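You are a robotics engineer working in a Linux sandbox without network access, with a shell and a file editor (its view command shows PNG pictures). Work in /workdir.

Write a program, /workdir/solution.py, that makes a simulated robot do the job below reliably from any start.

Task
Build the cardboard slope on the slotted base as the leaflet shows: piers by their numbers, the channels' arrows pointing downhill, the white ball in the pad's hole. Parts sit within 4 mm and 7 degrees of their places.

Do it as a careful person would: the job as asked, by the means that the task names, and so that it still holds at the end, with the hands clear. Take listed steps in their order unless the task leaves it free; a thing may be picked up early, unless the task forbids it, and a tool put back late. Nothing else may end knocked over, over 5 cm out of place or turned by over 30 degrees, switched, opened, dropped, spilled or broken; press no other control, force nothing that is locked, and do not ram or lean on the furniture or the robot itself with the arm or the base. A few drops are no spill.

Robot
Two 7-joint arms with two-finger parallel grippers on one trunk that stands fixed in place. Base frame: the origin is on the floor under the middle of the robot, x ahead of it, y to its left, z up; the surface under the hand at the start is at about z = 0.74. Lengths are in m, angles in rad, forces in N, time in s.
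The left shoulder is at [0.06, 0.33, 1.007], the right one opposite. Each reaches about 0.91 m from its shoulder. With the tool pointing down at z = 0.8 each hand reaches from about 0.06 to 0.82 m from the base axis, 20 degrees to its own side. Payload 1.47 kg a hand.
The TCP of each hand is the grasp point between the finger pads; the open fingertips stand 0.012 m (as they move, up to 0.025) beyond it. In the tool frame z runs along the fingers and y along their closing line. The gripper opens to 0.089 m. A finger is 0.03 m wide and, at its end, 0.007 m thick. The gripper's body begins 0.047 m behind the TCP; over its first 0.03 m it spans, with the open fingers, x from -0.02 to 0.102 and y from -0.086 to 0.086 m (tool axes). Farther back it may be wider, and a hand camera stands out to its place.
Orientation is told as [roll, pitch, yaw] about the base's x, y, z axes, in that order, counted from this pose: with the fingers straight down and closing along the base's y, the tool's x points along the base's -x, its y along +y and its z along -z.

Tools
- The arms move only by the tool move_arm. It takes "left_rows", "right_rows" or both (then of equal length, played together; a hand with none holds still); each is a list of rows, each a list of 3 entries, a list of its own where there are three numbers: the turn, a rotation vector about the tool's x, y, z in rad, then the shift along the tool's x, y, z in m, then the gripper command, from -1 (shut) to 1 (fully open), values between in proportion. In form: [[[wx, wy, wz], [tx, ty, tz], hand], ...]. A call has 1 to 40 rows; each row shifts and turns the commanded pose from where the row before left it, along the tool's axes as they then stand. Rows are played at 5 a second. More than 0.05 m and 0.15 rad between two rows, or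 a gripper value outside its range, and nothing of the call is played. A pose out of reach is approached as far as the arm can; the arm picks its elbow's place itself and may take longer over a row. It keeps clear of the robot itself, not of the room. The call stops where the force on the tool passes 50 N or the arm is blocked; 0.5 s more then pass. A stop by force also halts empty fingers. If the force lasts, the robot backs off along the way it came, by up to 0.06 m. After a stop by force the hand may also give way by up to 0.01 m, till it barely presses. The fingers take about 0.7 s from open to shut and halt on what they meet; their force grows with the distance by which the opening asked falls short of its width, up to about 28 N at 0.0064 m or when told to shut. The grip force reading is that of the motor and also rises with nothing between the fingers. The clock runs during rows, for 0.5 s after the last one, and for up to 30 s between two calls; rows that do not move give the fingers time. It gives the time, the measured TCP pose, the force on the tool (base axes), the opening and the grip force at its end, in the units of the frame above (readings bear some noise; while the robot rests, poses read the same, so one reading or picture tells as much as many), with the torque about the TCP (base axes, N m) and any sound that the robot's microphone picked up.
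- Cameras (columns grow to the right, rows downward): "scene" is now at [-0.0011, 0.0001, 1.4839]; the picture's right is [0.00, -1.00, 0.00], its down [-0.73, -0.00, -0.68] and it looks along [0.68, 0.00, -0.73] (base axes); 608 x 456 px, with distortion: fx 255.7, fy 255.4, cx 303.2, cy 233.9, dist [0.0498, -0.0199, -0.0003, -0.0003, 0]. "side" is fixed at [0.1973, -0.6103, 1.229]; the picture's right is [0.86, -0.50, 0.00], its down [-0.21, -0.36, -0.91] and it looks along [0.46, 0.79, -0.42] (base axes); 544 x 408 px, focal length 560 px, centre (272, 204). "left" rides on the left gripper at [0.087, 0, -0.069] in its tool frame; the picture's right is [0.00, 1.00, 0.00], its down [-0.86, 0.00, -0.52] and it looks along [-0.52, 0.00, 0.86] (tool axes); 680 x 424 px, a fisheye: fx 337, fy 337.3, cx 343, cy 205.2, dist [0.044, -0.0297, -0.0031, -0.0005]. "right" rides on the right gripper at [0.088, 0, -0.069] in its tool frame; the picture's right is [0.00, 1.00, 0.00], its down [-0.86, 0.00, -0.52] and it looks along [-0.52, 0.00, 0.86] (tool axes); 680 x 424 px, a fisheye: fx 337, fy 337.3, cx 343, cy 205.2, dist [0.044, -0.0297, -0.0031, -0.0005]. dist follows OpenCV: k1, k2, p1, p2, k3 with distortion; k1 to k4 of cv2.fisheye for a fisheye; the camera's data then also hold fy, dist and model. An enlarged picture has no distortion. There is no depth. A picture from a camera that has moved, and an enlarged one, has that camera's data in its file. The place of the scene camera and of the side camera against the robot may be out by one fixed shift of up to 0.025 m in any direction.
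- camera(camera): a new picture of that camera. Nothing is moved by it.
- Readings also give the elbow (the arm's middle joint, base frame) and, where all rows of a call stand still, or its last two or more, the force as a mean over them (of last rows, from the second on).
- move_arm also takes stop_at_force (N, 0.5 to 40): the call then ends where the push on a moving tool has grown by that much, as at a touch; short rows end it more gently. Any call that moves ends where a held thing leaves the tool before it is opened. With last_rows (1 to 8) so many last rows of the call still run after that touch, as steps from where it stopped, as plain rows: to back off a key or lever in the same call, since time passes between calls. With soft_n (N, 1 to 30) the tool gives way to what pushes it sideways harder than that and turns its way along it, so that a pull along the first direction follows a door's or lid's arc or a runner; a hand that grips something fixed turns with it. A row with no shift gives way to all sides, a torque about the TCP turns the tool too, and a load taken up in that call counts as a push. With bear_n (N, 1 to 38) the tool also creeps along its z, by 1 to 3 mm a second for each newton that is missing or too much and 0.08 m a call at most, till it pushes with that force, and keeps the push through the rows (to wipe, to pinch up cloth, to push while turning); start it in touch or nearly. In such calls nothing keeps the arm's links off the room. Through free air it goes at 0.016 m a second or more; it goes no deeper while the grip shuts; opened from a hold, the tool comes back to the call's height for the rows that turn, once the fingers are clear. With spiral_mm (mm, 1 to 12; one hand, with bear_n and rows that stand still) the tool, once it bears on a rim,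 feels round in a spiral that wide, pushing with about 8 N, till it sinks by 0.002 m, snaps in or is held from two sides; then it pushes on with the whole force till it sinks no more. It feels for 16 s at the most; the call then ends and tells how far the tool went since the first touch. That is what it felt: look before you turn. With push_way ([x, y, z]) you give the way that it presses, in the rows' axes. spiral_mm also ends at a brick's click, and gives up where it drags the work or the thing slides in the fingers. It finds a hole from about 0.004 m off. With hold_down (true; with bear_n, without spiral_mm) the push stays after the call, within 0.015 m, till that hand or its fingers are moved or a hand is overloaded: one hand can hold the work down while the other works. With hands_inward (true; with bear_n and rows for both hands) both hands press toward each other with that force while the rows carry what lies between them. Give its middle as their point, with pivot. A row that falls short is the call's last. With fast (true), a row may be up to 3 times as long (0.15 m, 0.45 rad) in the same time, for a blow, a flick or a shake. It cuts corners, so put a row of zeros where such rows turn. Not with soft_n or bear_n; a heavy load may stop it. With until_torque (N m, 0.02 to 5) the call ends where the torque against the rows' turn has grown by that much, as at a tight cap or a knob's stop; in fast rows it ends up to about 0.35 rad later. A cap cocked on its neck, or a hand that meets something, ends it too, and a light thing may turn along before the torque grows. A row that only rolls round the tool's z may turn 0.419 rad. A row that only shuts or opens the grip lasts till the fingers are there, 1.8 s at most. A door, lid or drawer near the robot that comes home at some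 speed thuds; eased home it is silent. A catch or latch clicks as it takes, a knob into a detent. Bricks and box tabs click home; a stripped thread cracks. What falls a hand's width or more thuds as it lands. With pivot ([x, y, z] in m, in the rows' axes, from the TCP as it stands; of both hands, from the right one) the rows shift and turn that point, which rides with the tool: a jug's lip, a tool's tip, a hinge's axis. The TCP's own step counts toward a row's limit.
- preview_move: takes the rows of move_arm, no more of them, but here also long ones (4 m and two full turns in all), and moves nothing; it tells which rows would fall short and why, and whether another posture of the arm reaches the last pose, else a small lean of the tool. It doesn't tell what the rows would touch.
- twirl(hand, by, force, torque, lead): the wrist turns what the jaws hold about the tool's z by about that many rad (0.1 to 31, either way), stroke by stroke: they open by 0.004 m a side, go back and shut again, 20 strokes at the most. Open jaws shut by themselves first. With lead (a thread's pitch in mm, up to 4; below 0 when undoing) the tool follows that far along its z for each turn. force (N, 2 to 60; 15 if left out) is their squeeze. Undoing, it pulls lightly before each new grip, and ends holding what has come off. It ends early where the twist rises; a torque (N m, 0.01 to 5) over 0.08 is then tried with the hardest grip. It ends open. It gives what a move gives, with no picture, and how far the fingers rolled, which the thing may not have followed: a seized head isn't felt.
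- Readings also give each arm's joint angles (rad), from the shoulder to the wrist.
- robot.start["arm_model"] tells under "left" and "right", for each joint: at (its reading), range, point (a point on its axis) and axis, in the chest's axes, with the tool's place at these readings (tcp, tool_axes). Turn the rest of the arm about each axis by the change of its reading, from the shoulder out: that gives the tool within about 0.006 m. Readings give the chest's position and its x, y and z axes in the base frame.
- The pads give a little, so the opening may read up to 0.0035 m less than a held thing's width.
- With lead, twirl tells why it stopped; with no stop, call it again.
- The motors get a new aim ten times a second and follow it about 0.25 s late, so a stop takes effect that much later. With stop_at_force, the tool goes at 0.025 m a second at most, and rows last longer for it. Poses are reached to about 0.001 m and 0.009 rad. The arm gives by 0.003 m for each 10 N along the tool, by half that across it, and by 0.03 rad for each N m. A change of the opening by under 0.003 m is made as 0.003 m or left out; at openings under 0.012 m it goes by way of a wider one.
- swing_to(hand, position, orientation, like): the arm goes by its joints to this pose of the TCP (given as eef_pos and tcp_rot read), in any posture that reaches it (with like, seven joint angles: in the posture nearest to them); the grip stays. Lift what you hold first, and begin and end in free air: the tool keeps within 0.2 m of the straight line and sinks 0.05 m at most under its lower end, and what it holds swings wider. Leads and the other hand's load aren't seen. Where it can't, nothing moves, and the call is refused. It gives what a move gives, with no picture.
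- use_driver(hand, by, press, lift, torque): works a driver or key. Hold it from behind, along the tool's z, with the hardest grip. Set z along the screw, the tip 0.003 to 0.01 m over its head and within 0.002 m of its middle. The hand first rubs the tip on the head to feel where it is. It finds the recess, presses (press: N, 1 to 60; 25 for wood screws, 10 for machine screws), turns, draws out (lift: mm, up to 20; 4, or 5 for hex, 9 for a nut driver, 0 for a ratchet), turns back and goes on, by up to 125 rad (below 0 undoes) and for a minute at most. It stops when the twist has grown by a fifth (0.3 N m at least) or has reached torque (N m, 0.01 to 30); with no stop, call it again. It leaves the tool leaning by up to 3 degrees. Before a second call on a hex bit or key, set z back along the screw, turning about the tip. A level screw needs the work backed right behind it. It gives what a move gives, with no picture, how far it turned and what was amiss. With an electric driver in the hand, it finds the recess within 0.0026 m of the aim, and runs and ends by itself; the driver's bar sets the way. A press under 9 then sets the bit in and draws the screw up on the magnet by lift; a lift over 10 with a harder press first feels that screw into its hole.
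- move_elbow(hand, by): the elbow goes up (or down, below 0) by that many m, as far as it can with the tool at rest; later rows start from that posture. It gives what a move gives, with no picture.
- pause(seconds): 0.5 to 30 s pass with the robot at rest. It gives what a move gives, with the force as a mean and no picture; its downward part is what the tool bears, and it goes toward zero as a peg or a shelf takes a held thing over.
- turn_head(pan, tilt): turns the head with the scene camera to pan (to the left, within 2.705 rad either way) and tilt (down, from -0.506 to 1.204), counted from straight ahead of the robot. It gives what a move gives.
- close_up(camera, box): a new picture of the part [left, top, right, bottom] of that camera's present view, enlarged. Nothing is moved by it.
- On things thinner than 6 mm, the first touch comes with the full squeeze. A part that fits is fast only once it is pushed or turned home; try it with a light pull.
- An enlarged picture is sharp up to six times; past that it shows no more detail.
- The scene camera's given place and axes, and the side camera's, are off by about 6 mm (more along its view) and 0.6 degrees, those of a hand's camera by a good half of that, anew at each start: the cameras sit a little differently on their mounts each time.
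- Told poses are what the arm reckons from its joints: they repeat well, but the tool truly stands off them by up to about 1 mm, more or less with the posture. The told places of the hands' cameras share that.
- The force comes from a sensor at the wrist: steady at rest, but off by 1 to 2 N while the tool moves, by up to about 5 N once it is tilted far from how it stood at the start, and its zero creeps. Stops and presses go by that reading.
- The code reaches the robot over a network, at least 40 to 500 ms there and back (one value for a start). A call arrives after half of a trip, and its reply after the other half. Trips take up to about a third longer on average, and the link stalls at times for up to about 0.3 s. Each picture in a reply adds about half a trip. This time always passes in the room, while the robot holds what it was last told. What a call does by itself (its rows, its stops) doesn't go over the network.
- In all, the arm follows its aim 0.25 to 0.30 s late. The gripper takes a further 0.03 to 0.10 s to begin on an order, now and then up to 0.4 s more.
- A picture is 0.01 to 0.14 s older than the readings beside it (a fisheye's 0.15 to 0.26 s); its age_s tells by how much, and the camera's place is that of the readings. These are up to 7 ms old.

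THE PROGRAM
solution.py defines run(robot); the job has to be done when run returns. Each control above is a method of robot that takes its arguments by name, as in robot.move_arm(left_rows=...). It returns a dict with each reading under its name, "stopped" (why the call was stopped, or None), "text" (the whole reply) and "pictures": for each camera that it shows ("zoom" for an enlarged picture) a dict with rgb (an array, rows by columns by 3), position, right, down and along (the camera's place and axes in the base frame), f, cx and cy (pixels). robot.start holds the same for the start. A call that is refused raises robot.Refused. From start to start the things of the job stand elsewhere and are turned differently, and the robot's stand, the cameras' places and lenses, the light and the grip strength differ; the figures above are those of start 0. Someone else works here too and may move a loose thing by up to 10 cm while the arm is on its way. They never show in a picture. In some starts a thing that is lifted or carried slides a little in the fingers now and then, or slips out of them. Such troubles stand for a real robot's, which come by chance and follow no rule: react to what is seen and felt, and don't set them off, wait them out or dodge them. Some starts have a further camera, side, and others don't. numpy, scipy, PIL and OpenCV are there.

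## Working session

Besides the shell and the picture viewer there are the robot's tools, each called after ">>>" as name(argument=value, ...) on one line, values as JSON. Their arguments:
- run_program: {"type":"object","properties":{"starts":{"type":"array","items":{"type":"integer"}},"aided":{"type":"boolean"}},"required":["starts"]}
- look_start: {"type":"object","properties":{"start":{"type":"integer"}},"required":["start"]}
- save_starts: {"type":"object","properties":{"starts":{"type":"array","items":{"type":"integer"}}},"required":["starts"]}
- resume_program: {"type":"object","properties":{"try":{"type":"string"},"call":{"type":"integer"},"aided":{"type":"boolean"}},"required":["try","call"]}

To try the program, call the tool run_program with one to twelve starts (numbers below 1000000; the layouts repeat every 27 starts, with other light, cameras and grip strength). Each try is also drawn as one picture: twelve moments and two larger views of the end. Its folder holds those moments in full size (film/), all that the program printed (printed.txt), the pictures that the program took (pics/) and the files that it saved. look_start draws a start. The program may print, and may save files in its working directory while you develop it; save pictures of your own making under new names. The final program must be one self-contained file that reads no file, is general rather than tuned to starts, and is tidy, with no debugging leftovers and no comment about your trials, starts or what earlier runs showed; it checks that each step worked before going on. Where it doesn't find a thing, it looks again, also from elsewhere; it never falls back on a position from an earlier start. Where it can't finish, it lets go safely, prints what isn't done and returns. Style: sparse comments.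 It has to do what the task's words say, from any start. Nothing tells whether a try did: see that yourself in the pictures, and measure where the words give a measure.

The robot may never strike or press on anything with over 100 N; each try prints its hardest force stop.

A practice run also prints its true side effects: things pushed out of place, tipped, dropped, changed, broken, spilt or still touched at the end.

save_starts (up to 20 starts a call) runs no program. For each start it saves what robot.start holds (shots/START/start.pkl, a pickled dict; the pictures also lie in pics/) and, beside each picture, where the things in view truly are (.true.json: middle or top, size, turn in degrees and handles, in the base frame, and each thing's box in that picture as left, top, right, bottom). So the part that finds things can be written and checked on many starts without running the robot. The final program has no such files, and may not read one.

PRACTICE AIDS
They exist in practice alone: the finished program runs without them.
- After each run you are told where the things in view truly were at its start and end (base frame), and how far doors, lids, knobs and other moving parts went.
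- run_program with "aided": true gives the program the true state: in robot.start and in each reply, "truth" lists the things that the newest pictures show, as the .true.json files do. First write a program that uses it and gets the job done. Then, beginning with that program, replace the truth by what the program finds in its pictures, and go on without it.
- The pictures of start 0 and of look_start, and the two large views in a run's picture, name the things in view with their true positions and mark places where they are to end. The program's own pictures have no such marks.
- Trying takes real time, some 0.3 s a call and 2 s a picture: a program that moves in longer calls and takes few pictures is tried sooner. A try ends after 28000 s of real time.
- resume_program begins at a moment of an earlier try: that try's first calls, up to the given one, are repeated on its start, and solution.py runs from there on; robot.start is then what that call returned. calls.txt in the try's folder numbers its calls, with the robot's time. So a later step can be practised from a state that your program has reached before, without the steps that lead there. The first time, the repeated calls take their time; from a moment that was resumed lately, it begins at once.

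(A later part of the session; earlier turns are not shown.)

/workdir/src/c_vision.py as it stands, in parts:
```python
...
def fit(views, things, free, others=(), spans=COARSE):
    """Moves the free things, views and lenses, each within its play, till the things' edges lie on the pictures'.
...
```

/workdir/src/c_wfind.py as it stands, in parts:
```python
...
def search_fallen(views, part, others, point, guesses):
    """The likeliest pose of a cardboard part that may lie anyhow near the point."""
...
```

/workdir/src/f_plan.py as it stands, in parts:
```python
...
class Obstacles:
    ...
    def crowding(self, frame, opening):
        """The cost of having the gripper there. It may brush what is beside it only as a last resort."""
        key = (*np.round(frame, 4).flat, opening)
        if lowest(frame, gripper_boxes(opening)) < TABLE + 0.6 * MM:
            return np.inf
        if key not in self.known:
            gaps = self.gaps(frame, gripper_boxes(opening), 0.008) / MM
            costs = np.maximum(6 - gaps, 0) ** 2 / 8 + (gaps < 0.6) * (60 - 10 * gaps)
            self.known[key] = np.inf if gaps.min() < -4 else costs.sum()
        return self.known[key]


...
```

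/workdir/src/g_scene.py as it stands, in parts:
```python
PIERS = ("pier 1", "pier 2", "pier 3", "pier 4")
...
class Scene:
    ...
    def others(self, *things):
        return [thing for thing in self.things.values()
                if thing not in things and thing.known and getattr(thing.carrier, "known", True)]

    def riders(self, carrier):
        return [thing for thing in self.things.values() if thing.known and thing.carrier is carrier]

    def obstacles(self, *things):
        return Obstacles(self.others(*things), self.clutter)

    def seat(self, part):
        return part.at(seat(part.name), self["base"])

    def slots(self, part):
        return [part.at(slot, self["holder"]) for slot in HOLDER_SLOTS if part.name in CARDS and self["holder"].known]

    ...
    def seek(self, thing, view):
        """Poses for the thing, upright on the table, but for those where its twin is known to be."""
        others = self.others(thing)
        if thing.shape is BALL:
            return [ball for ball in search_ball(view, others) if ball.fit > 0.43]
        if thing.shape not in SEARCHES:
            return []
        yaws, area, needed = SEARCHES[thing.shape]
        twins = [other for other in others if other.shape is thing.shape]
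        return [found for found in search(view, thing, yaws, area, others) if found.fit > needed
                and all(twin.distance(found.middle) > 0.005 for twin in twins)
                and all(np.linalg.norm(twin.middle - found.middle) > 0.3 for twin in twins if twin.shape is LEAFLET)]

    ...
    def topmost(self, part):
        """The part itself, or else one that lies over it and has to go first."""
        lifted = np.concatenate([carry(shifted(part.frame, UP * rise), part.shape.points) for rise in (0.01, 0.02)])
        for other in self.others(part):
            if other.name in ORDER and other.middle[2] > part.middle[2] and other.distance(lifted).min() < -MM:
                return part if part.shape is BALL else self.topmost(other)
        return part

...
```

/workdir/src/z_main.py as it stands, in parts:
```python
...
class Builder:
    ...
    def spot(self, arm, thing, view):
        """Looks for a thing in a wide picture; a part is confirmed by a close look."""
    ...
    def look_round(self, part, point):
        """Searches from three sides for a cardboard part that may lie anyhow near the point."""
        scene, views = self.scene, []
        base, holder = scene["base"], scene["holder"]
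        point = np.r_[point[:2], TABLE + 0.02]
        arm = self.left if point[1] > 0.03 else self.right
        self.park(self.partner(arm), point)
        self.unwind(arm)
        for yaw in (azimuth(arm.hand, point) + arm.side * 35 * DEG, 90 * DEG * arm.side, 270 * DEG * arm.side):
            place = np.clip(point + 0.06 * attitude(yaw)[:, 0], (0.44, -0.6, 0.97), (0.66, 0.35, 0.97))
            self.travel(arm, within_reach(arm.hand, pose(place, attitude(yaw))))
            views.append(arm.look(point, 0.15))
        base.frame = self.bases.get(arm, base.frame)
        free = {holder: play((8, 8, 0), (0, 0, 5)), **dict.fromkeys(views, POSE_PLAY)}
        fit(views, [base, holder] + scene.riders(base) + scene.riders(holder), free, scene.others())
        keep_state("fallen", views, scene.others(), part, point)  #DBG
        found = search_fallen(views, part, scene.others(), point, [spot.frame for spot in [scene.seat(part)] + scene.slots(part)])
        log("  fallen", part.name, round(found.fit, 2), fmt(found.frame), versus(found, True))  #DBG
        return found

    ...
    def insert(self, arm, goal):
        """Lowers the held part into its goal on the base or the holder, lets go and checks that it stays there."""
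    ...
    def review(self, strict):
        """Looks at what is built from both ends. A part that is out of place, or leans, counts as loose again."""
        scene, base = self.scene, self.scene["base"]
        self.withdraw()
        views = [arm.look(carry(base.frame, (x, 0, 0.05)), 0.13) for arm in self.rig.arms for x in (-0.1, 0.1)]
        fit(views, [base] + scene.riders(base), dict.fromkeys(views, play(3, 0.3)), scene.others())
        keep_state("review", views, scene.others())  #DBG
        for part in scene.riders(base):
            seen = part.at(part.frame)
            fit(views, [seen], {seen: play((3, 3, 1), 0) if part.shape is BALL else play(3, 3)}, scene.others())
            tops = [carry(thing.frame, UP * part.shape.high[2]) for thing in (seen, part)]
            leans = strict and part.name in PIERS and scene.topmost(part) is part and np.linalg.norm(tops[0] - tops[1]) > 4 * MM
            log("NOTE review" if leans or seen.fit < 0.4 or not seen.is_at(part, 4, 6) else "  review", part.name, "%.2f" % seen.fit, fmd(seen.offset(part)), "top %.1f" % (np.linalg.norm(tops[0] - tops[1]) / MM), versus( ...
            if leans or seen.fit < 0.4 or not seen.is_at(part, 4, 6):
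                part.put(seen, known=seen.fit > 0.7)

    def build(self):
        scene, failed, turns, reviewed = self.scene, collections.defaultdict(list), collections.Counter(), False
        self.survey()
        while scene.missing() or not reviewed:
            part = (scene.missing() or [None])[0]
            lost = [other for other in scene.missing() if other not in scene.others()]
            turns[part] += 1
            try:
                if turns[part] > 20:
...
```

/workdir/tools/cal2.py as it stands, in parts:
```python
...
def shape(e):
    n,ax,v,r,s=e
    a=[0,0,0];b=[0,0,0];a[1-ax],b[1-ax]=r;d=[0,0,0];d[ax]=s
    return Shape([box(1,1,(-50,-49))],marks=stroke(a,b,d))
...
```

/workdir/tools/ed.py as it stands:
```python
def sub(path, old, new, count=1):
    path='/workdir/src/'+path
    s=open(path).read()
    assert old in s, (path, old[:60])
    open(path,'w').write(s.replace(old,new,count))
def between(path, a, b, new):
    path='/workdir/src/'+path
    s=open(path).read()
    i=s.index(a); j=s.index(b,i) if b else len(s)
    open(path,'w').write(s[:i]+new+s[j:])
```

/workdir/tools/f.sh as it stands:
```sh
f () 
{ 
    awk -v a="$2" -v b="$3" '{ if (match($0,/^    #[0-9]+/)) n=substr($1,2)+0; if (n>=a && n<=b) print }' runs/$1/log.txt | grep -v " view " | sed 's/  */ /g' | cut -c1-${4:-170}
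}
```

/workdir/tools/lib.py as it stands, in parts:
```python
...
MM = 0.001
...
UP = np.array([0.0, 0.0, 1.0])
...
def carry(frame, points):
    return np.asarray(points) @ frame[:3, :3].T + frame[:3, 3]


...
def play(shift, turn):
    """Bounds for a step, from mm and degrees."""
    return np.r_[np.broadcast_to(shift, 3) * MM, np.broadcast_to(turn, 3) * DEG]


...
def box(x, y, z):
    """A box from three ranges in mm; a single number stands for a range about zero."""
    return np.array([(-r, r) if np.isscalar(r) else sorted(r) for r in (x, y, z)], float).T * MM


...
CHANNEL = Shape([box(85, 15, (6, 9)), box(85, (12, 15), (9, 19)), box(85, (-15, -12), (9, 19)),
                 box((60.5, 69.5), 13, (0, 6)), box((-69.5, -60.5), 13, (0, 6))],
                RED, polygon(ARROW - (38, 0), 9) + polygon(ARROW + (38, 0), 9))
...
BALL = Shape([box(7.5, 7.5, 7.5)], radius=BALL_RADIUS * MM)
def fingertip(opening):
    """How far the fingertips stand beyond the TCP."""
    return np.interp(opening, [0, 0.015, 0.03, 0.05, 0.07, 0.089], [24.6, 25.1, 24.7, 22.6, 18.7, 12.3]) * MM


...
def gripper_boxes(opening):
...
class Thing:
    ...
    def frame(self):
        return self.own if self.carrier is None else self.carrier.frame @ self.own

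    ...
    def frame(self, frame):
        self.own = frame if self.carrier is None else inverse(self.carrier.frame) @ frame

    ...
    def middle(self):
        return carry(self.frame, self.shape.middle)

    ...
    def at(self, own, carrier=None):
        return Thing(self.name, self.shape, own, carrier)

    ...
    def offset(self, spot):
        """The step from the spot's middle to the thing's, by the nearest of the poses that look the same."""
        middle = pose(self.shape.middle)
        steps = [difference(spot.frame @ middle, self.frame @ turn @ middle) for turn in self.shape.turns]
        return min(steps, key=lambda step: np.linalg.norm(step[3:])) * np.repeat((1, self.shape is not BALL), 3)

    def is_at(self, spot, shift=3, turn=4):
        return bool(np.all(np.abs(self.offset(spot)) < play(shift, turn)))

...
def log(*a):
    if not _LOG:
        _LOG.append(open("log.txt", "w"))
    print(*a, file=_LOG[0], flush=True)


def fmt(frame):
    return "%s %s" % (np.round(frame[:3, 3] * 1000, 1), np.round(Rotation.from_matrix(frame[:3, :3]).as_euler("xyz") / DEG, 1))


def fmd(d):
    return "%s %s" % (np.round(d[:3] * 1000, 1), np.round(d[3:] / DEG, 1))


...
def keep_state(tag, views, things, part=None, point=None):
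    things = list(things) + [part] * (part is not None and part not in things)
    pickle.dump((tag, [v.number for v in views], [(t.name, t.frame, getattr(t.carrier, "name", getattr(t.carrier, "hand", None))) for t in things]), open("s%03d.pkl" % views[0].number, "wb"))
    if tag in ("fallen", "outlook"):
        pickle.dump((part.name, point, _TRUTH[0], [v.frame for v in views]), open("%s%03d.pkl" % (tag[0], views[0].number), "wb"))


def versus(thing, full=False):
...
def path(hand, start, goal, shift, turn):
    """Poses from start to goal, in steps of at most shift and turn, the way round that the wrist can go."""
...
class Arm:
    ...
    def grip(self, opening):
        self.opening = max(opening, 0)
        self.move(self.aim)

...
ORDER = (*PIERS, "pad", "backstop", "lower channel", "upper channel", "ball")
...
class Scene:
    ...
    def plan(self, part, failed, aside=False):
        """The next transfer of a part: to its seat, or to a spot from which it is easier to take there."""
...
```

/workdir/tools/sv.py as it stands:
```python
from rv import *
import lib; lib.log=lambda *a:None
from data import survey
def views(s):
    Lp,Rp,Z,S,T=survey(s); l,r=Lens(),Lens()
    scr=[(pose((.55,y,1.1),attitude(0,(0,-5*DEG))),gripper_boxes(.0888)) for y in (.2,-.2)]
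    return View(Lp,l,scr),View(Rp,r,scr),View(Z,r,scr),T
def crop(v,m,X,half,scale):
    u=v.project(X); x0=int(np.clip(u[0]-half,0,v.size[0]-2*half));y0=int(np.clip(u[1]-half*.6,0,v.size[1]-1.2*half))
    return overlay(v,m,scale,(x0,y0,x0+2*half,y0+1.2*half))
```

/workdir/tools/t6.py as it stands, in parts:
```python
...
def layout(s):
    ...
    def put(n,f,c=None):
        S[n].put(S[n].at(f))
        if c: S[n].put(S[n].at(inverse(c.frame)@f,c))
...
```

```bash
cd /workdir && python - <<'EOF'
import sys; sys.path.insert(0,'tools')
from ed import *
between('z_main.py','''        fit(views, [base] + scene.riders(base), dict.fromkeys(views''','''    def build(self)''','''        free, parts = dict.fromkeys(views, play(3, 0.3)), scene.riders(base)
        fit(views, [base] + parts, free, scene.others())
        keep_state("review", views, scene.others())  #DBG
        sightings = [part.at(part.own, base) for part in parts]
        for seen in sightings:
            seen.known, free[seen] = True, play((3, 3, 1), 0) if seen.shape is BALL else play(3, 3)
        fit(views, [base] + sightings, free, scene.others())
        for part, seen in zip(parts, sightings):
            tops = [carry(thing.frame, UP * part.shape.high[2]) for thing in (seen, part)]
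            leans = strict and part.name in PIERS and scene.topmost(part) is part and np.linalg.norm(tops[0] - tops[1]) > 4 * MM
            astray = not seen.is_at(part, 3 if strict and part.shape is CHANNEL else 4, 6)
            log("NOTE review" if leans or seen.fit < 0.4 or astray else "  review", part.name, "%.2f" % seen.fit, fmd(seen.offset(part)), "top %.1f" % (np.linalg.norm(tops[0] - tops[1]) / MM), versus(seen))  #DBG
            if leans or astray or seen.fit < 0.4:
                part.put(part.at(seen.frame), known=seen.fit > 0.7)

''')
sub('z_main.py','''            seen.known, free[seen] = True, play''','''            free[seen] = play''')
sub('f_plan.py','''            gaps = self.gaps(frame, gripper_boxes(opening), 0.008) / MM
''','''            between = box(13, opening / 2 / MM, (-20, fingertip(opening) / MM))
            gaps = self.gaps(frame, np.r_[gripper_boxes(opening), [between]], 0.008) / MM
''')
sub('f_plan.py','''"""The cost of having the gripper there. It may brush what is beside it only as a last resort."""''','''"""The cost of having the gripper there. It may brush or enclose another thing only as a last resort."""''')
sub('z_main.py','''        found = search_fallen(views, part, scene.others(), point, [spot.frame for spot in [scene.seat(part)] + scene.slots(part)])
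''','''        guesses = [spot.frame for spot in [scene.seat(part)] + scene.slots(part)]
        found = search_fallen(views, part, scene.others(), point, guesses)
        for twin in scene.twins(part) if found.fit < 0.55 else []:
            on_top = search_fallen(views, part, scene.others(twin), point, guesses)
            if on_top.fit > 0.55 and on_top.middle[2] > twin.middle[2] + 6 * MM:
                found = on_top
''')
sub('g_scene.py','''    def obstacles(self''','''    def twins(self, thing):
        return [other for other in self.others(thing) if other.shape is thing.shape]

    def obstacles(self''')
sub('g_scene.py','''        others = self.others(thing)
''','''        others, twins = self.others(thing), self.twins(thing)
''')
sub('g_scene.py','''        twins = [other for other in others if other.shape is thing.shape]
''','')
EOF
python tools/build.py; cd tools; cat t6.py; python t6.py 0 3 8 12 17 24
```

```text
from sv import *
import time
def layout(s):
    T=survey(s)[4]
    K,cl=pickle.load(open('/workdir/view/lay%d.pkl'%s,'rb')); K=dict(K)
    S=Scene()
    def put(n,f,c=None):
        S[n].put(S[n].at(f))
        if c: S[n].put(S[n].at(inverse(c.frame)@f,c))
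    put('base',K['base']);put('leaflet 1',K['leaf0']);put('leaflet 2',K['leaf1'])
    def tf(t,z=TABLE): return flat(*t['centre'][:2],t['yaw']*DEG,z)
    ch=[]
    for t in sorted(T,key=lambda t:t['name']!='pier holder'):
        n=t['name']
        if n=='pier holder': put('holder',tf(t))
        if n in('card pier','card backstop'):
            k=[k for k,h in HEIGHTS.items() if abs(h-t['size'][2]*1000)<.4][0]; put(k,tf(t,.746),S['holder'])
        if n=='card channel': ch.append(tf(t))
        if n=='target pad': put('pad',tf(t))
        if n=='white ball': put('ball',flat(*t['centre'][:2],0,.7495))
    ch.sort(key=lambda f:f[0,3])
    put('lower channel',ch[0]);put('upper channel',ch[1])
    keep=np.ones(len(cl),bool)
    for t in S.others(): keep&=box_distance(carry(inverse(t.frame),cl),t.shape.boxes)>.02
    S.clutter=cl[keep]
    return S
def run_plan(S,n,verbose=True):
    part=S[n]; out=''
    for k in range(4):
        p=S.plan(part,[])
        if not p: out+=n+' NONE '; break
        y,l=yaw_and_lean((part.frame@p.grip.tool)[:3,:3]); y2,l2=yaw_and_lean((p.goal.frame@p.grip.tool)[:3,:3])
        out+='%s:%s%.0f w%.0f l%.0f/%.0f%s '%(n[0]+n[-1],p.hand[0].upper(),p.cost,p.grip.width*1000,np.linalg.norm(l)/DEG,np.linalg.norm(l2)/DEG,{'base':'','holder':'>H','table':'>T'}[getattr(p.goal.carrier,'name','table')])
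        part.put(p.goal)
        if part.carrier is S["base"]: break
    part.put(S.seat(part))
    return out
if __name__=='__main__':
  for s in map(int,sys.argv[1:]):
    S=layout(s); t0=time.time(); print(s,end=' ')
    for n in ORDER:
        if n=='lower channel': S.name_channels()
        print(run_plan(S,n),end='')
    print('%.1fs'%(time.time()-t0))
0 p1:L0 w6 l0/0 p2:L0 w6 l0/0 p3:L1 w6 l0/0 p4:L3 w6 l0/0 pd:R1 w50 l0/0 bp:L1 w6 l0/0 ll:R0 w30 l0/8 ul:L25 w32 l18/20 bl:R6 w19 l22/0 3.0s
3 p1:L0 w6 l0/1 p2:L0 w6 l0/1 p3:L1 w6 l0/1 p4:L3 w6 l0/1 pd:R1 w50 l0/1 bp:L3 w6 l10/10 ll:R5 w30 l16/25 ul:R2 w30 l0/9 bl:R6 w19 l22/1 0.4s
8 p1:L0 w6 l0/0 p2:L0 w6 l0/0 p3:L2 w6 l0/0 p4:L3 w6 l0/0 pd:R1 w50 l0/0 bp:L2 w6 l10/10 ll:R1 w30 l0/8 ul:R6 w30 l24/32 bl:R6 w19 l22/0 0.7s
12 p1:L0 w6 l0/0 p2:L0 w6 l0/0 p3:L1 w6 l0/0 p4:L3 w6 l0/0 pd:R1 w50 l0/0 bp:L3 w6 l10/10 ll:R8 w30 l24/32 ul:R1 w30 l0/8 bl:R13 w19 l32/0 0.8s
17 p1:L0 w6 l0/0 p2:L1 w6 l0/0 p3:L1 w6 l0/0 p4:L4 w6 l0/0 pd:R1 w50 l0/0 bp:L3 w6 l10/10 ll:R8 w30 l24/16 ul:R1 w30 l0/8 bl:R6 w19 l22/0 0.5s
24 p1:L0 w6 l0/0 p2:L0 w6 l0/0 p3:L1 w6 l0/0 p4:L3 w6 l0/0 pd:R1 w50 l0/0 bp:L3 w6 l10/10 ll:R1 w30 l0/8 ul:R2 w30 l8/16 bl:R192 w19 l60/0 7.3s
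```

```bash
cd /workdir && grep "^== ball" runs/024_start24/log.txt | cut -c1-150; source tools/f.sh; f 024_start24 215 245 160 | sed -n '/== ball/,$p' | head -24; cd tools; python - <<'EOF'
from t6 import *
S=layout(24)
for n in ORDER[:-1]: S[n].put(S.seat(S[n]))
p=S.plan(S['ball'],[]); print(p.cost,p.hand,fmt(p.grip.tool),p.grip.opening)
O=S.obstacles(S['ball']); f=S['ball'].frame@p.grip.tool
print([t.name for t in S.others(S['ball'])]); print(O.gaps(f,gripper_boxes(p.grip.opening))*1000)
EOF
```

```text
== ball right cost 303.1 grip [-13.5  -2.4  16.2] [180. -60.  10.] open 25 to base [ 557.  -118.5  780.6] [ -16.7   58.5 -109.5]
== ball right cost 303.1 grip [-13.5 -2.4 16.2] [180. -60. 10.] open 25 to base [ 557. -118.5 780.6] [ -16.7 58.5 -109.5]
 #223 475s l [ 550. 262. 1048.1] y-90.1 l[-15.1 -0.2] w88.4/0 F[-0.1 -0.5 0.2] e0.33 J[ 0.3 0. -0.3 1.8 0.3 1.3 1.5] 
 #224 476s r [558.4 125.9 894. ] y90.5 l[ 8. -0.] w35.6/0 F[ 0.1 -0.5 0. ] e-0.16 J[ 0.9 0.7 -0.2 1.3 0.3 1.1 2.1] 
 #225 482s r [ 834.6 -277. 895.7] y-169.8 l[ 10.4 -59.7] w25.5/0 F[ 0.5 -0.7 -0.6] e-0.34 J[-0.1 0.8 0. 1.6 -0.4 -0.4 0.3] 
 confirm ball 1.0 [-2.5 0.1 0. ] [0. 0. 0.] vs truth [-2.8 0.2 0.5]
 #227 488s r [ 831.8 -277.8 790.1] y-169.8 l[ 10.5 -58.8] w25.5/0 F[ 0.6 -0.7 -0.6] e-0.33 J[-0. 1.1 -0. 1.5 -0.4 -0.5 0.2] {'stop_at_force': 6} 
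 confirm ball 1.0 [-0.1 -0.5 0. ] [0. 0. 0.] vs truth [-2.8 -0.3 0.5]
 #229 490s r [ 831.6 -279. 790. ] y-169.8 l[ 10.5 -58.8] w25.5/0 F[ 0.6 -0.6 -0.5] e-0.33 J[-0. 1.1 -0. 1.5 -0.4 -0.5 0.2] 
 #230 493s r [ 832. -278.5 765.8] y-169.8 l[ 10.5 -58.8] w25.5/0 F[ 0.2 -0.8 -0.2] e-0.33 J[-0. 1.1 -0. 1.5 -0.3 -0.5 0.2] {'stop_at_force': 5} 
 at grip [ 0.3 -0.1 0.3] [ 0.1 -0.3 -0.1] 
 #231 495s r [ 831.9 -278.5 765.7] y-169.8 l[ 10.5 -58.8] w18.7/16 F[ 0.3 -0.8 -0.2] e-0.33 J[-0. 1.1 -0. 1.5 -0.3 -0.5 0.2] 
 #232 496s r [ 832.1 -278.8 783.8] y-169.8 l[ 10.5 -58.8] w18.7/16 F[ 0.1 -0.8 -0.7] e-0.33 J[-0. 1.1 -0. 1.5 -0.4 -0.5 0.2] 
 #233 504s r [ 557.5 -126. 820.8] y90.1 l[0.3 0.1] w18.7/16 F[ 0.2 -0.5 -0.1] e-0.26 J[ 0.4 0.4 -0.1 1.9 0. 0.8 1.9] 
 inspect ball base 1.00 [0.3 0. 0.4] [ 0. 0. -0.1] part 1.00 [ 2.1 -0.7 0.7] [-0. 0. -0.] dev [-14.5 -3.6 11. ] [-0. -0. 0.] vs truth [-1.6 -0.2 0.7]
 #235 506s r [ 558.6 -124.9 810.1] y90.1 l[0.3 0.2] w18.7/17 F[-0.2 -0.6 0. ] e-0.26 J[ 0.4 0.4 -0.1 1.9 0. 0.8 1.9] {'stop_at_force': 5} 
 inspect ball base 1.00 [ 0.4 -0.1 0.2] [ 0. 0. -0.1] part 1.00 [-0.6 -0.1 -0.5] [-0. 0. -0.] dev [-6.9 -1. 4.2] [-0. -0. -0.] vs truth [-1.5 -0.3 0.2]
 #237 508s r [ 558.4 -124.8 808.5] y90.1 l[0.3 0.2] w18.7/16 F[ 0.2 -0.8 0. ] e-0.26 J[ 0.4 0.4 -0.1 1.9 0. 0.8 1.9] 
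 ready [-5.5 -1. 3.3] [-0. -0. -0.]
 #238 511s r [ 558.8 -124.4 803.4] y90.1 l[0.3 0.2] w18.7/16 F[-0.1 -0.9 0.6] e-0.26 J[ 0.4 0.4 -0.1 1.9 0. 0.8 1.9] {'stop_at_force': 4} stopped in row 9 (righ
 down [-1.5 0.2 0.4] [-0. -0. -0.]
 #239 513s r [ 558.6 -124.4 803.3] y90.1 l[0.3 0.2] w24.7/0 F[ 0. -0.7 0.1] e-0.26 J[ 0.4 0.4 -0.1 1.9 0. 0.7 1.9] 
 #240 515s r [ 558.5 -124.5 838.1] y90.1 l[0.3 0.1] w24.7/0 F[ 0.1 -0.6 0.2] e-0.26 J[ 0.5 0.4 -0.1 1.9 0. 0.8 1.9] 
 inspect ball base 0.99 [0.2 0.3 0.4] [ 0. 0. -0.1] part 1.00 [-0.2 0. 1. ] [ 0. 0. -0.] dev [-0.2 0. 1. ] [ 0. 0. -0.] vs truth [-1.2 -0.8 1. ]
 #242 517s l [ 479.8 340.4 1047.2] y-90.1 l[-15.2 -0.4] w88.4/0 F[ 0. -0.3 -0.3] e0.35 J[ 0.2 -0.2 -0.3 2. 0.2 1.3 1.4] 
192.08199633406818 right [-15.8  -2.8  16.2] [180. -60.  10.] 0.024
['base', 'holder', 'leaflet 1', 'leaflet 2', 'pad', 'lower channel', 'upper channel', 'pier 1', 'pier 2', 'pier 3', 'pier 4', 'backstop']
[30.   30.   -2.34  1.91 30.   30.   30.   30.   30.   30.   30.   30.   -1.19]
```

>>> run_program(starts=[6,7,8,10,11,12], aided=true)

```text
start 6: the program ran to its end; ended at 1510 s after 747 calls; force stops 0; side effects: none; picture: runs/035_start6/film.png
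truly, at the start (base frame, m): card pier middle [0.71, 0.206, 0.798], turned -79.0 degrees; card pier middle [0.687, 0.324, 0.79], turned -79.0 degrees; card pier middle [0.717, 0.167, 0.776], turned -79.0 degrees; card pier middle [0.695, 0.285, 0.769], turned -79.0 degrees; card backstop middle [0.702, 0.246, 0.776], turned -79.0 degrees; card channel middle [0.671, -0.061, 0.749], turned 93.0 degrees; card channel middle [0.728, -0.142, 0.749], turned -92.0 degrees; target pad middle [0.639, -0.254, 0.748], turned 70.0 degrees; white ball middle [0.576, -0.243, 0.749], turned -68.0 degrees; pier holder middle [0.702, 0.246, 0.749], turned -79.0 degrees; metal spacer middle [0.576, -0.398, 0.76], turned -90.0 degrees; orange ball middle [0.532, -0.422, 0.755], turned 90.0 degrees; ball rest middle [0.724, -0.265, 0.745], turned -90.0 degrees; metal spacer middle [0.624, -0.398, 0.76], turned -90.0 degrees; metal spacer middle [0.576, -0.446, 0.76], turned -90.0 degrees; orange ball middle [0.532, -0.47, 0.755], turned 90.0 degrees
truly, at the end (base frame, m): card pier middle [0.561, 0.252, 0.753], turned 87.0 degrees; card pier middle [0.559, 0.09, 0.79], turned -90.0 degrees; card pier middle [0.559, 0.04, 0.776], turned -89.0 degrees; card pier middle [0.559, -0.07, 0.769], turned -90.0 degrees; card backstop middle [0.559, -0.155, 0.776], turned 90.0 degrees; card channel middle [0.679, -0.058, 0.749], turned 89.0 degrees; card channel middle [0.71, -0.105, 0.749], turned -91.0 degrees; target pad middle [0.558, -0.117, 0.766], turned 90.0 degrees; white ball middle [0.558, -0.117, 0.781], turned -66.0 degrees; metal spacer middle [0.577, -0.398, 0.76], turned -90.0 degrees; metal spacer middle [0.625, -0.398, 0.76], turned -90.0 degrees; orange ball middle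 [0.533, -0.422, 0.755], turned 90.0 degrees; metal spacer middle [0.577, -0.446, 0.76], turned -90.0 degrees; metal spacer middle [0.625, -0.446, 0.76], turned -90.0 degrees; orange ball middle [0.533, -0.47, 0.755], turned 90.0 degrees; metal spacer middle [0.577, -0.494, 0.76], turned -90.0 degrees
Trying again: the pier 1 slipped from the fingers
Trying again: the pier 2 slipped from the fingers
Trying again: the pier 3 slipped from the fingers
Trying again: the pier 4 slipped from the fingers
solution.py:1887: UserWarning: Gimbal lock detected. Setting third angle to zero since it is not possible to uniquely determine all angles.
  self.transfer(plan, failed)
Trying again: the pad slipped from the fingers
Trying again: the backstop slipped from the fingers
Trying again: the lower channel slipped from the fingers
Trying again: the fingers missed the lower channel
Trying again: the fingers missed the lower channel
Trying again: the fingers missed the lower channel
Trying again: the fingers missed the lower channel
Trying again: the fingers missed the lower channel
Trying again: the fingers missed the lower channel
Trying again: the upper channel isn't where it was
Trying again: the fingers missed the upper channel
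Trying again: the fingers missed the upper channel
Trying again: the fingers missed the upper channel
Trying again: the fingers missed the upper channel
Trying again: the fingers missed the upper channel
Trying again: the fingers missed the upper channel
Trying again: the ball slipped from the fingers
The slope is built.

start 7: the program ran to its end; ended at 1239 s after 586 calls; force stops 0; side effects: none; picture: runs/035_start7/film.png
truly, at the start (base frame, m): card pier middle [0.696, 0.078, 0.798], turned -77.0 degrees; card pier middle [0.669, 0.195, 0.79], turned -77.0 degrees; card pier middle [0.705, 0.039, 0.776], turned -77.0 degrees; card pier middle [0.678, 0.156, 0.769], turned -77.0 degrees; card backstop middle [0.687, 0.117, 0.776], turned -77.0 degrees; card channel middle [0.658, -0.122, 0.749], turned -95.0 degrees; card channel middle [0.719, -0.14, 0.749], turned -85.0 degrees; target pad middle [0.567, -0.233, 0.748], turned -158.0 degrees; white ball middle [0.644, -0.287, 0.749], turned -15.0 degrees; metal spacer middle [0.576, -0.398, 0.76], turned -90.0 degrees; orange ball middle [0.532, -0.422, 0.755], turned 90.0 degrees; metal spacer middle [0.624, -0.398, 0.76], turned -90.0 degrees; metal spacer middle [0.576, -0.446, 0.76], turned -90.0 degrees; orange ball middle [0.532, -0.47, 0.755], turned 90.0 degrees; metal spacer middle [0.624, -0.446, 0.76], turned -90.0 degrees; ball rest middle [0.724, -0.265, 0.745], turned -90.0 degrees
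truly, at the end (base frame, m): card pier middle [0.559, 0.2, 0.798], turned -90.0 degrees; card pier middle [0.559, 0.09, 0.79], turned -90.0 degrees; card pier middle [0.559, 0.04, 0.776], turned -90.0 degrees; card pier middle [0.559, -0.07, 0.769], turned -90.0 degrees; card backstop middle [0.559, -0.155, 0.776], turned -90.0 degrees; card channel middle [0.559, 0.145, 0.836], turned -90.0 degrees; card channel middle [0.559, -0.015, 0.793], turned -90.0 degrees; target pad middle [0.559, -0.117, 0.766], turned 180.0 degrees; white ball middle [0.559, -0.117, 0.781], turned -176.0 degrees; metal spacer middle [0.576, -0.398, 0.76], turned -90.0 degrees; metal spacer middle [0.624, -0.398, 0.76], turned -90.0 degrees; orange ball middle [0.532, -0.422, 0.755], turned 90.0 degrees; metal spacer middle [0.576, -0.446, 0.76], turned -90.0 degrees; metal spacer middle [0.624, -0.446, 0.76], turned -90.0 degrees; orange ball middle [0.532, -0.47, 0.755], turned 90.0 degrees; metal spacer middle [0.576, -0.494, 0.76], turned -90.0 degrees
Trying again: the pier 1 slipped from the fingers
Trying again: the pier 2 slipped from the fingers
Trying again: the pier 3 slipped from the fingers
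Trying again: the pier 4 slipped from the fingers
Trying again: the pad slipped from the fingers
solution.py:1887: UserWarning: Gimbal lock detected. Setting third angle to zero since it is not possible to uniquely determine all angles.
  self.transfer(plan, failed)
Trying again: the backstop slipped from the fingers
Trying again: the fingers missed the backstop
Trying again: the fingers missed the backstop
Trying again: the backstop slipped from the fingers
Trying again: the fingers missed the backstop
Trying again: the lower channel slipped from the fingers
Trying again: the upper channel slipped from the fingers
Trying again: the ball slipped from the fingers
The slope is built.

start 8: the program ran to its end; ended at 1074 s after 526 calls; force stops 0; side effects: none; picture: runs/035_start8/film.png
truly, at the start (base frame, m): card pier middle [0.723, 0.274, 0.798], turned -73.0 degrees; card pier middle [0.688, 0.388, 0.79], turned -73.0 degrees; card pier middle [0.735, 0.235, 0.776], turned -73.0 degrees; card pier middle [0.699, 0.35, 0.769], turned -73.0 degrees; card backstop middle [0.711, 0.312, 0.776], turned -73.0 degrees; card channel middle [0.67, -0.129, 0.749], turned -91.0 degrees; card channel middle [0.743, -0.041, 0.749], turned -104.0 degrees; target pad middle [0.571, -0.231, 0.748], turned 155.0 degrees; white ball middle [0.716, -0.285, 0.749], turned -173.0 degrees; metal spacer middle [0.626, -0.348, 0.76], turned -90.0 degrees; orange ball middle [0.582, -0.372, 0.755], turned 90.0 degrees; metal spacer middle [0.674, -0.348, 0.76], turned -90.0 degrees; metal spacer middle [0.626, -0.396, 0.76], turned -90.0 degrees; orange ball middle [0.582, -0.42, 0.755], turned 90.0 degrees; ball rest middle [0.774, -0.215, 0.745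], turned -90.0 degrees
truly, at the end (base frame, m): card pier middle [0.609, 0.25, 0.798], turned 90.0 degrees; card pier middle [0.609, 0.14, 0.79], turned -91.0 degrees; card pier middle [0.609, 0.09, 0.776], turned 90.0 degrees; card pier middle [0.609, -0.02, 0.769], turned -90.0 degrees; card backstop middle [0.609, -0.105, 0.776], turned -90.0 degrees; card channel middle [0.61, 0.033, 0.793], turned -90.0 degrees; card channel middle [0.609, 0.195, 0.836], turned -90.0 degrees; target pad middle [0.609, -0.068, 0.766], turned 179.0 degrees; white ball middle [0.609, -0.068, 0.781], turned -176.0 degrees; metal spacer middle [0.626, -0.348, 0.76], turned -90.0 degrees; orange ball middle [0.582, -0.372, 0.755], turned 90.0 degrees; metal spacer middle [0.626, -0.396, 0.76], turned -90.0 degrees; metal spacer middle [0.674, -0.348, 0.76], turned -90.0 degrees; orange ball middle [0.582, -0.42, 0.755], turned 90.0 degrees; metal spacer middle [0.674, -0.396, 0.76], turned -90.0 degrees; metal spacer middle [0.626, -0.444, 0.76], turned -90.0 degrees
Trying again: the pier 1 slipped from the fingers
solution.py:1887: UserWarning: Gimbal lock detected. Setting third angle to zero since it is not possible to uniquely determine all angles.
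  self.transfer(plan, failed)
Trying again: the pier 2 slipped from the fingers
Trying again: the pier 3 slipped from the fingers
Trying again: the pier 4 slipped from the fingers
Trying again: the pad slipped from the fingers
Trying again: the backstop slipped from the fingers
Trying again: the lower channel slipped from the fingers
Trying again: the upper channel slipped from the fingers
Trying again: the ball slipped from the fingers
The slope is built.

start 10: the program ran to its end; ended at 973 s after 519 calls; force stops 0; side effects: none; picture: runs/035_start10/film.png
truly, at the start (base frame, m): card pier middle [0.693, 0.177, 0.798], turned -92.0 degrees; card pier middle [0.697, 0.297, 0.79], turned -92.0 degrees; card pier middle [0.692, 0.137, 0.776], turned -92.0 degrees; card pier middle [0.696, 0.257, 0.769], turned -92.0 degrees; card backstop middle [0.695, 0.217, 0.776], turned -92.0 degrees; card channel middle [0.637, -0.108, 0.749], turned -112.0 degrees; card channel middle [0.722, -0.132, 0.749], turned -91.0 degrees; target pad middle [0.538, -0.295, 0.748], turned -7.0 degrees; white ball middle [0.772, -0.207, 0.749], turned 25.0 degrees; metal spacer middle [0.576, -0.398, 0.76], turned -90.0 degrees; orange ball middle [0.532, -0.422, 0.755], turned 90.0 degrees; metal spacer middle [0.624, -0.398, 0.76], turned -90.0 degrees; metal spacer middle [0.576, -0.446, 0.76], turned -90.0 degrees; ball rest middle [0.724, -0.265, 0.745], turned -90.0 degrees; orange ball middle [0.532, -0.47, 0.755], turned 90.0 degrees; pier holder middle [0.695, 0.217, 0.749], turned -92.0 degrees
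truly, at the end (base frame, m): card pier middle [0.559, 0.197, 0.798], turned -90.0 degrees; card pier middle [0.559, 0.09, 0.79], turned -90.0 degrees; card pier middle [0.559, 0.039, 0.776], turned -90.0 degrees; card pier middle [0.559, -0.07, 0.769], turned -90.0 degrees; card backstop middle [0.559, -0.155, 0.776], turned -90.0 degrees; card channel middle [0.559, 0.141, 0.836], turned -90.0 degrees; card channel middle [0.559, -0.018, 0.793], turned -90.0 degrees; target pad middle [0.559, -0.118, 0.766], turned 0.0 degrees; white ball middle [0.559, -0.118, 0.781], turned -27.0 degrees; metal spacer middle [0.576, -0.398, 0.76], turned -90.0 degrees; metal spacer middle [0.624, -0.398, 0.76], turned -90.0 degrees; orange ball middle [0.532, -0.422, 0.755], turned 90.0 degrees; metal spacer middle [0.576, -0.446, 0.76], turned -90.0 degrees; metal spacer middle [0.624, -0.446, 0.76], turned -90.0 degrees; orange ball middle [0.532, -0.47, 0.755], turned 90.0 degrees; metal spacer middle [0.576, -0.494, 0.76], turned -90.0 degrees
Trying again: the pier 1 slipped from the fingers
Trying again: the pier 2 slipped from the fingers
Trying again: the pier 3 slipped from the fingers
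Trying again: the pier 4 slipped from the fingers
Trying again: the pad slipped from the fingers
Trying again: the pad slipped from the fingers
Trying again: the pad isn't where it was
Trying again: the backstop slipped from the fingers
Trying again: the lower channel slipped from the fingers
Trying again: the upper channel slipped from the fingers
Trying again: the upper channel didn't stay in its place
Trying again: the ball slipped from the fingers
The slope is built.

start 11: the program ran to its end; ended at 1229 s after 550 calls; force stops 0; side effects: none; picture: runs/035_start11/film.png
truly, at the start (base frame, m): card pier middle [0.652, 0.165, 0.798], turned -104.0 degrees; card pier middle [0.681, 0.282, 0.79], turned -104.0 degrees; card pier middle [0.642, 0.126, 0.776], turned -104.0 degrees; card pier middle [0.671, 0.243, 0.769], turned -104.0 degrees; card backstop middle [0.661, 0.204, 0.776], turned -104.0 degrees; card channel middle [0.656, -0.015, 0.749], turned 70.0 degrees; card channel middle [0.729, -0.12, 0.749], turned -91.0 degrees; target pad middle [0.563, -0.287, 0.748], turned 50.0 degrees; white ball middle [0.812, -0.187, 0.749], turned 146.0 degrees; metal spacer middle [0.624, -0.398, 0.76], turned -90.0 degrees; metal spacer middle [0.576, -0.398, 0.76], turned -90.0 degrees; ball rest middle [0.724, -0.265, 0.745], turned -90.0 degrees; orange ball middle [0.532, -0.422, 0.755], turned 90.0 degrees; metal spacer middle [0.624, -0.446, 0.76], turned -90.0 degrees; metal spacer middle [0.576, -0.446, 0.76], turned -90.0 degrees; catch dish middle [0.714, -0.385, 0.748], turned -90.0 degrees
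truly, at the end (base frame, m): card pier middle [0.559, 0.2, 0.798], turned -90.0 degrees; card pier middle [0.559, 0.09, 0.79], turned 90.0 degrees; card pier middle [0.559, 0.04, 0.776], turned -90.0 degrees; card pier middle [0.559, -0.07, 0.769], turned 90.0 degrees; card backstop middle [0.559, -0.155, 0.776], turned 90.0 degrees; card channel middle [0.559, 0.143, 0.836], turned -90.0 degrees; card channel middle [0.558, -0.015, 0.793], turned -90.0 degrees; target pad middle [0.559, -0.117, 0.766], turned 89.0 degrees; white ball middle [0.58, -0.122, 0.783], turned 46.0 degrees; metal spacer middle [0.576, -0.398, 0.76], turned -90.0 degrees; metal spacer middle [0.624, -0.398, 0.76], turned -90.0 degrees; orange ball middle [0.532, -0.422, 0.755], turned 90.0 degrees; metal spacer middle [0.576, -0.446, 0.76], turned -90.0 degrees; metal spacer middle [0.624, -0.446, 0.76], turned -90.0 degrees; orange ball middle [0.532, -0.47, 0.755], turned 90.0 degrees; metal spacer middle [0.576, -0.494, 0.76], turned -90.0 degrees
Trying again: the pier 1 slipped from the fingers
Trying again: the pier 2 slipped from the fingers
Trying again: the pier 3 slipped from the fingers
Trying again: the pier 4 slipped from the fingers
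Trying again: the pad slipped from the fingers
Trying again: the backstop slipped from the fingers
solution.py:1887: UserWarning: Gimbal lock detected. Setting third angle to zero since it is not possible to uniquely determine all angles.
  self.transfer(plan, failed)
Trying again: the lower channel slipped from the fingers
Trying again: the upper channel slipped from the fingers
Trying again: the upper channel isn't where it was
Trying again: the ball slipped from the fingers
Trying again: the ball isn't where it was
Trying again: the fingers missed the ball
Trying again: the ball isn't where it was
Trying again: the fingers missed the ball
Trying again: the ball isn't where it was
Trying again: the ball isn't where it was
Trying again: the ball isn't where it was
Trying again: the fingers missed the ball
Trying again: the ball isn't where it was
The slope is built.

start 12: the program ran to its end; ended at 914 s after 446 calls; force stops 0; side effects: none; picture: runs/035_start12/film.png
truly, at the start (base frame, m): card pier middle [0.654, 0.136, 0.798], turned -108.0 degrees; card pier middle [0.691, 0.25, 0.79], turned -108.0 degrees; card pier middle [0.641, 0.098, 0.776], turned -108.0 degrees; card pier middle [0.679, 0.212, 0.769], turned -108.0 degrees; card backstop middle [0.666, 0.174, 0.776], turned -108.0 degrees; card channel middle [0.674, -0.073, 0.749], turned 92.0 degrees; card channel middle [0.729, -0.12, 0.749], turned -91.0 degrees; target pad middle [0.626, -0.307, 0.748], turned 4.0 degrees; white ball middle [0.831, -0.296, 0.749], turned 63.0 degrees; metal spacer middle [0.576, -0.398, 0.76], turned -90.0 degrees; orange ball middle [0.532, -0.422, 0.755], turned 90.0 degrees; metal spacer middle [0.624, -0.398, 0.76],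 turned -90.0 degrees; metal spacer middle [0.576, -0.446, 0.76], turned -90.0 degrees; orange ball middle [0.532, -0.47, 0.755], turned 90.0 degrees; metal spacer middle [0.624, -0.446, 0.76], turned -90.0 degrees; ball rest middle [0.723, -0.296, 0.745], turned -97.0 degrees
truly, at the end (base frame, m): card pier middle [0.559, 0.199, 0.798], turned -90.0 degrees; card pier middle [0.559, 0.09, 0.79], turned -90.0 degrees; card pier middle [0.558, 0.04, 0.776], turned -90.0 degrees; card pier middle [0.559, -0.071, 0.769], turned -90.0 degrees; card backstop middle [0.559, -0.155, 0.776], turned -90.0 degrees; card channel middle [0.56, 0.143, 0.836], turned -90.0 degrees; card channel middle [0.559, -0.017, 0.793], turned -90.0 degrees; target pad middle [0.558, -0.118, 0.766], turned 0.0 degrees; white ball middle [0.558, -0.118, 0.781], turned -6.0 degrees; metal spacer middle [0.576, -0.398, 0.76], turned -90.0 degrees; metal spacer middle [0.624, -0.398, 0.76], turned -90.0 degrees; orange ball middle [0.532, -0.422, 0.755], turned 90.0 degrees; metal spacer middle [0.576, -0.446, 0.76], turned -90.0 degrees; metal spacer middle [0.624, -0.446, 0.76], turned -90.0 degrees; orange ball middle [0.532, -0.47, 0.755], turned 90.0 degrees; metal spacer middle [0.576, -0.494, 0.76], turned -90.0 degrees
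Trying again: the pier 1 slipped from the fingers
Trying again: the pier 2 slipped from the fingers
Trying again: the pier 3 slipped from the fingers
Trying again: the pier 4 slipped from the fingers
Trying again: the pad slipped from the fingers
Trying again: the backstop slipped from the fingers
Trying again: the lower channel slipped from the fingers
Trying again: the upper channel slipped from the fingers
Trying again: the ball slipped from the fingers
The slope is built.
```

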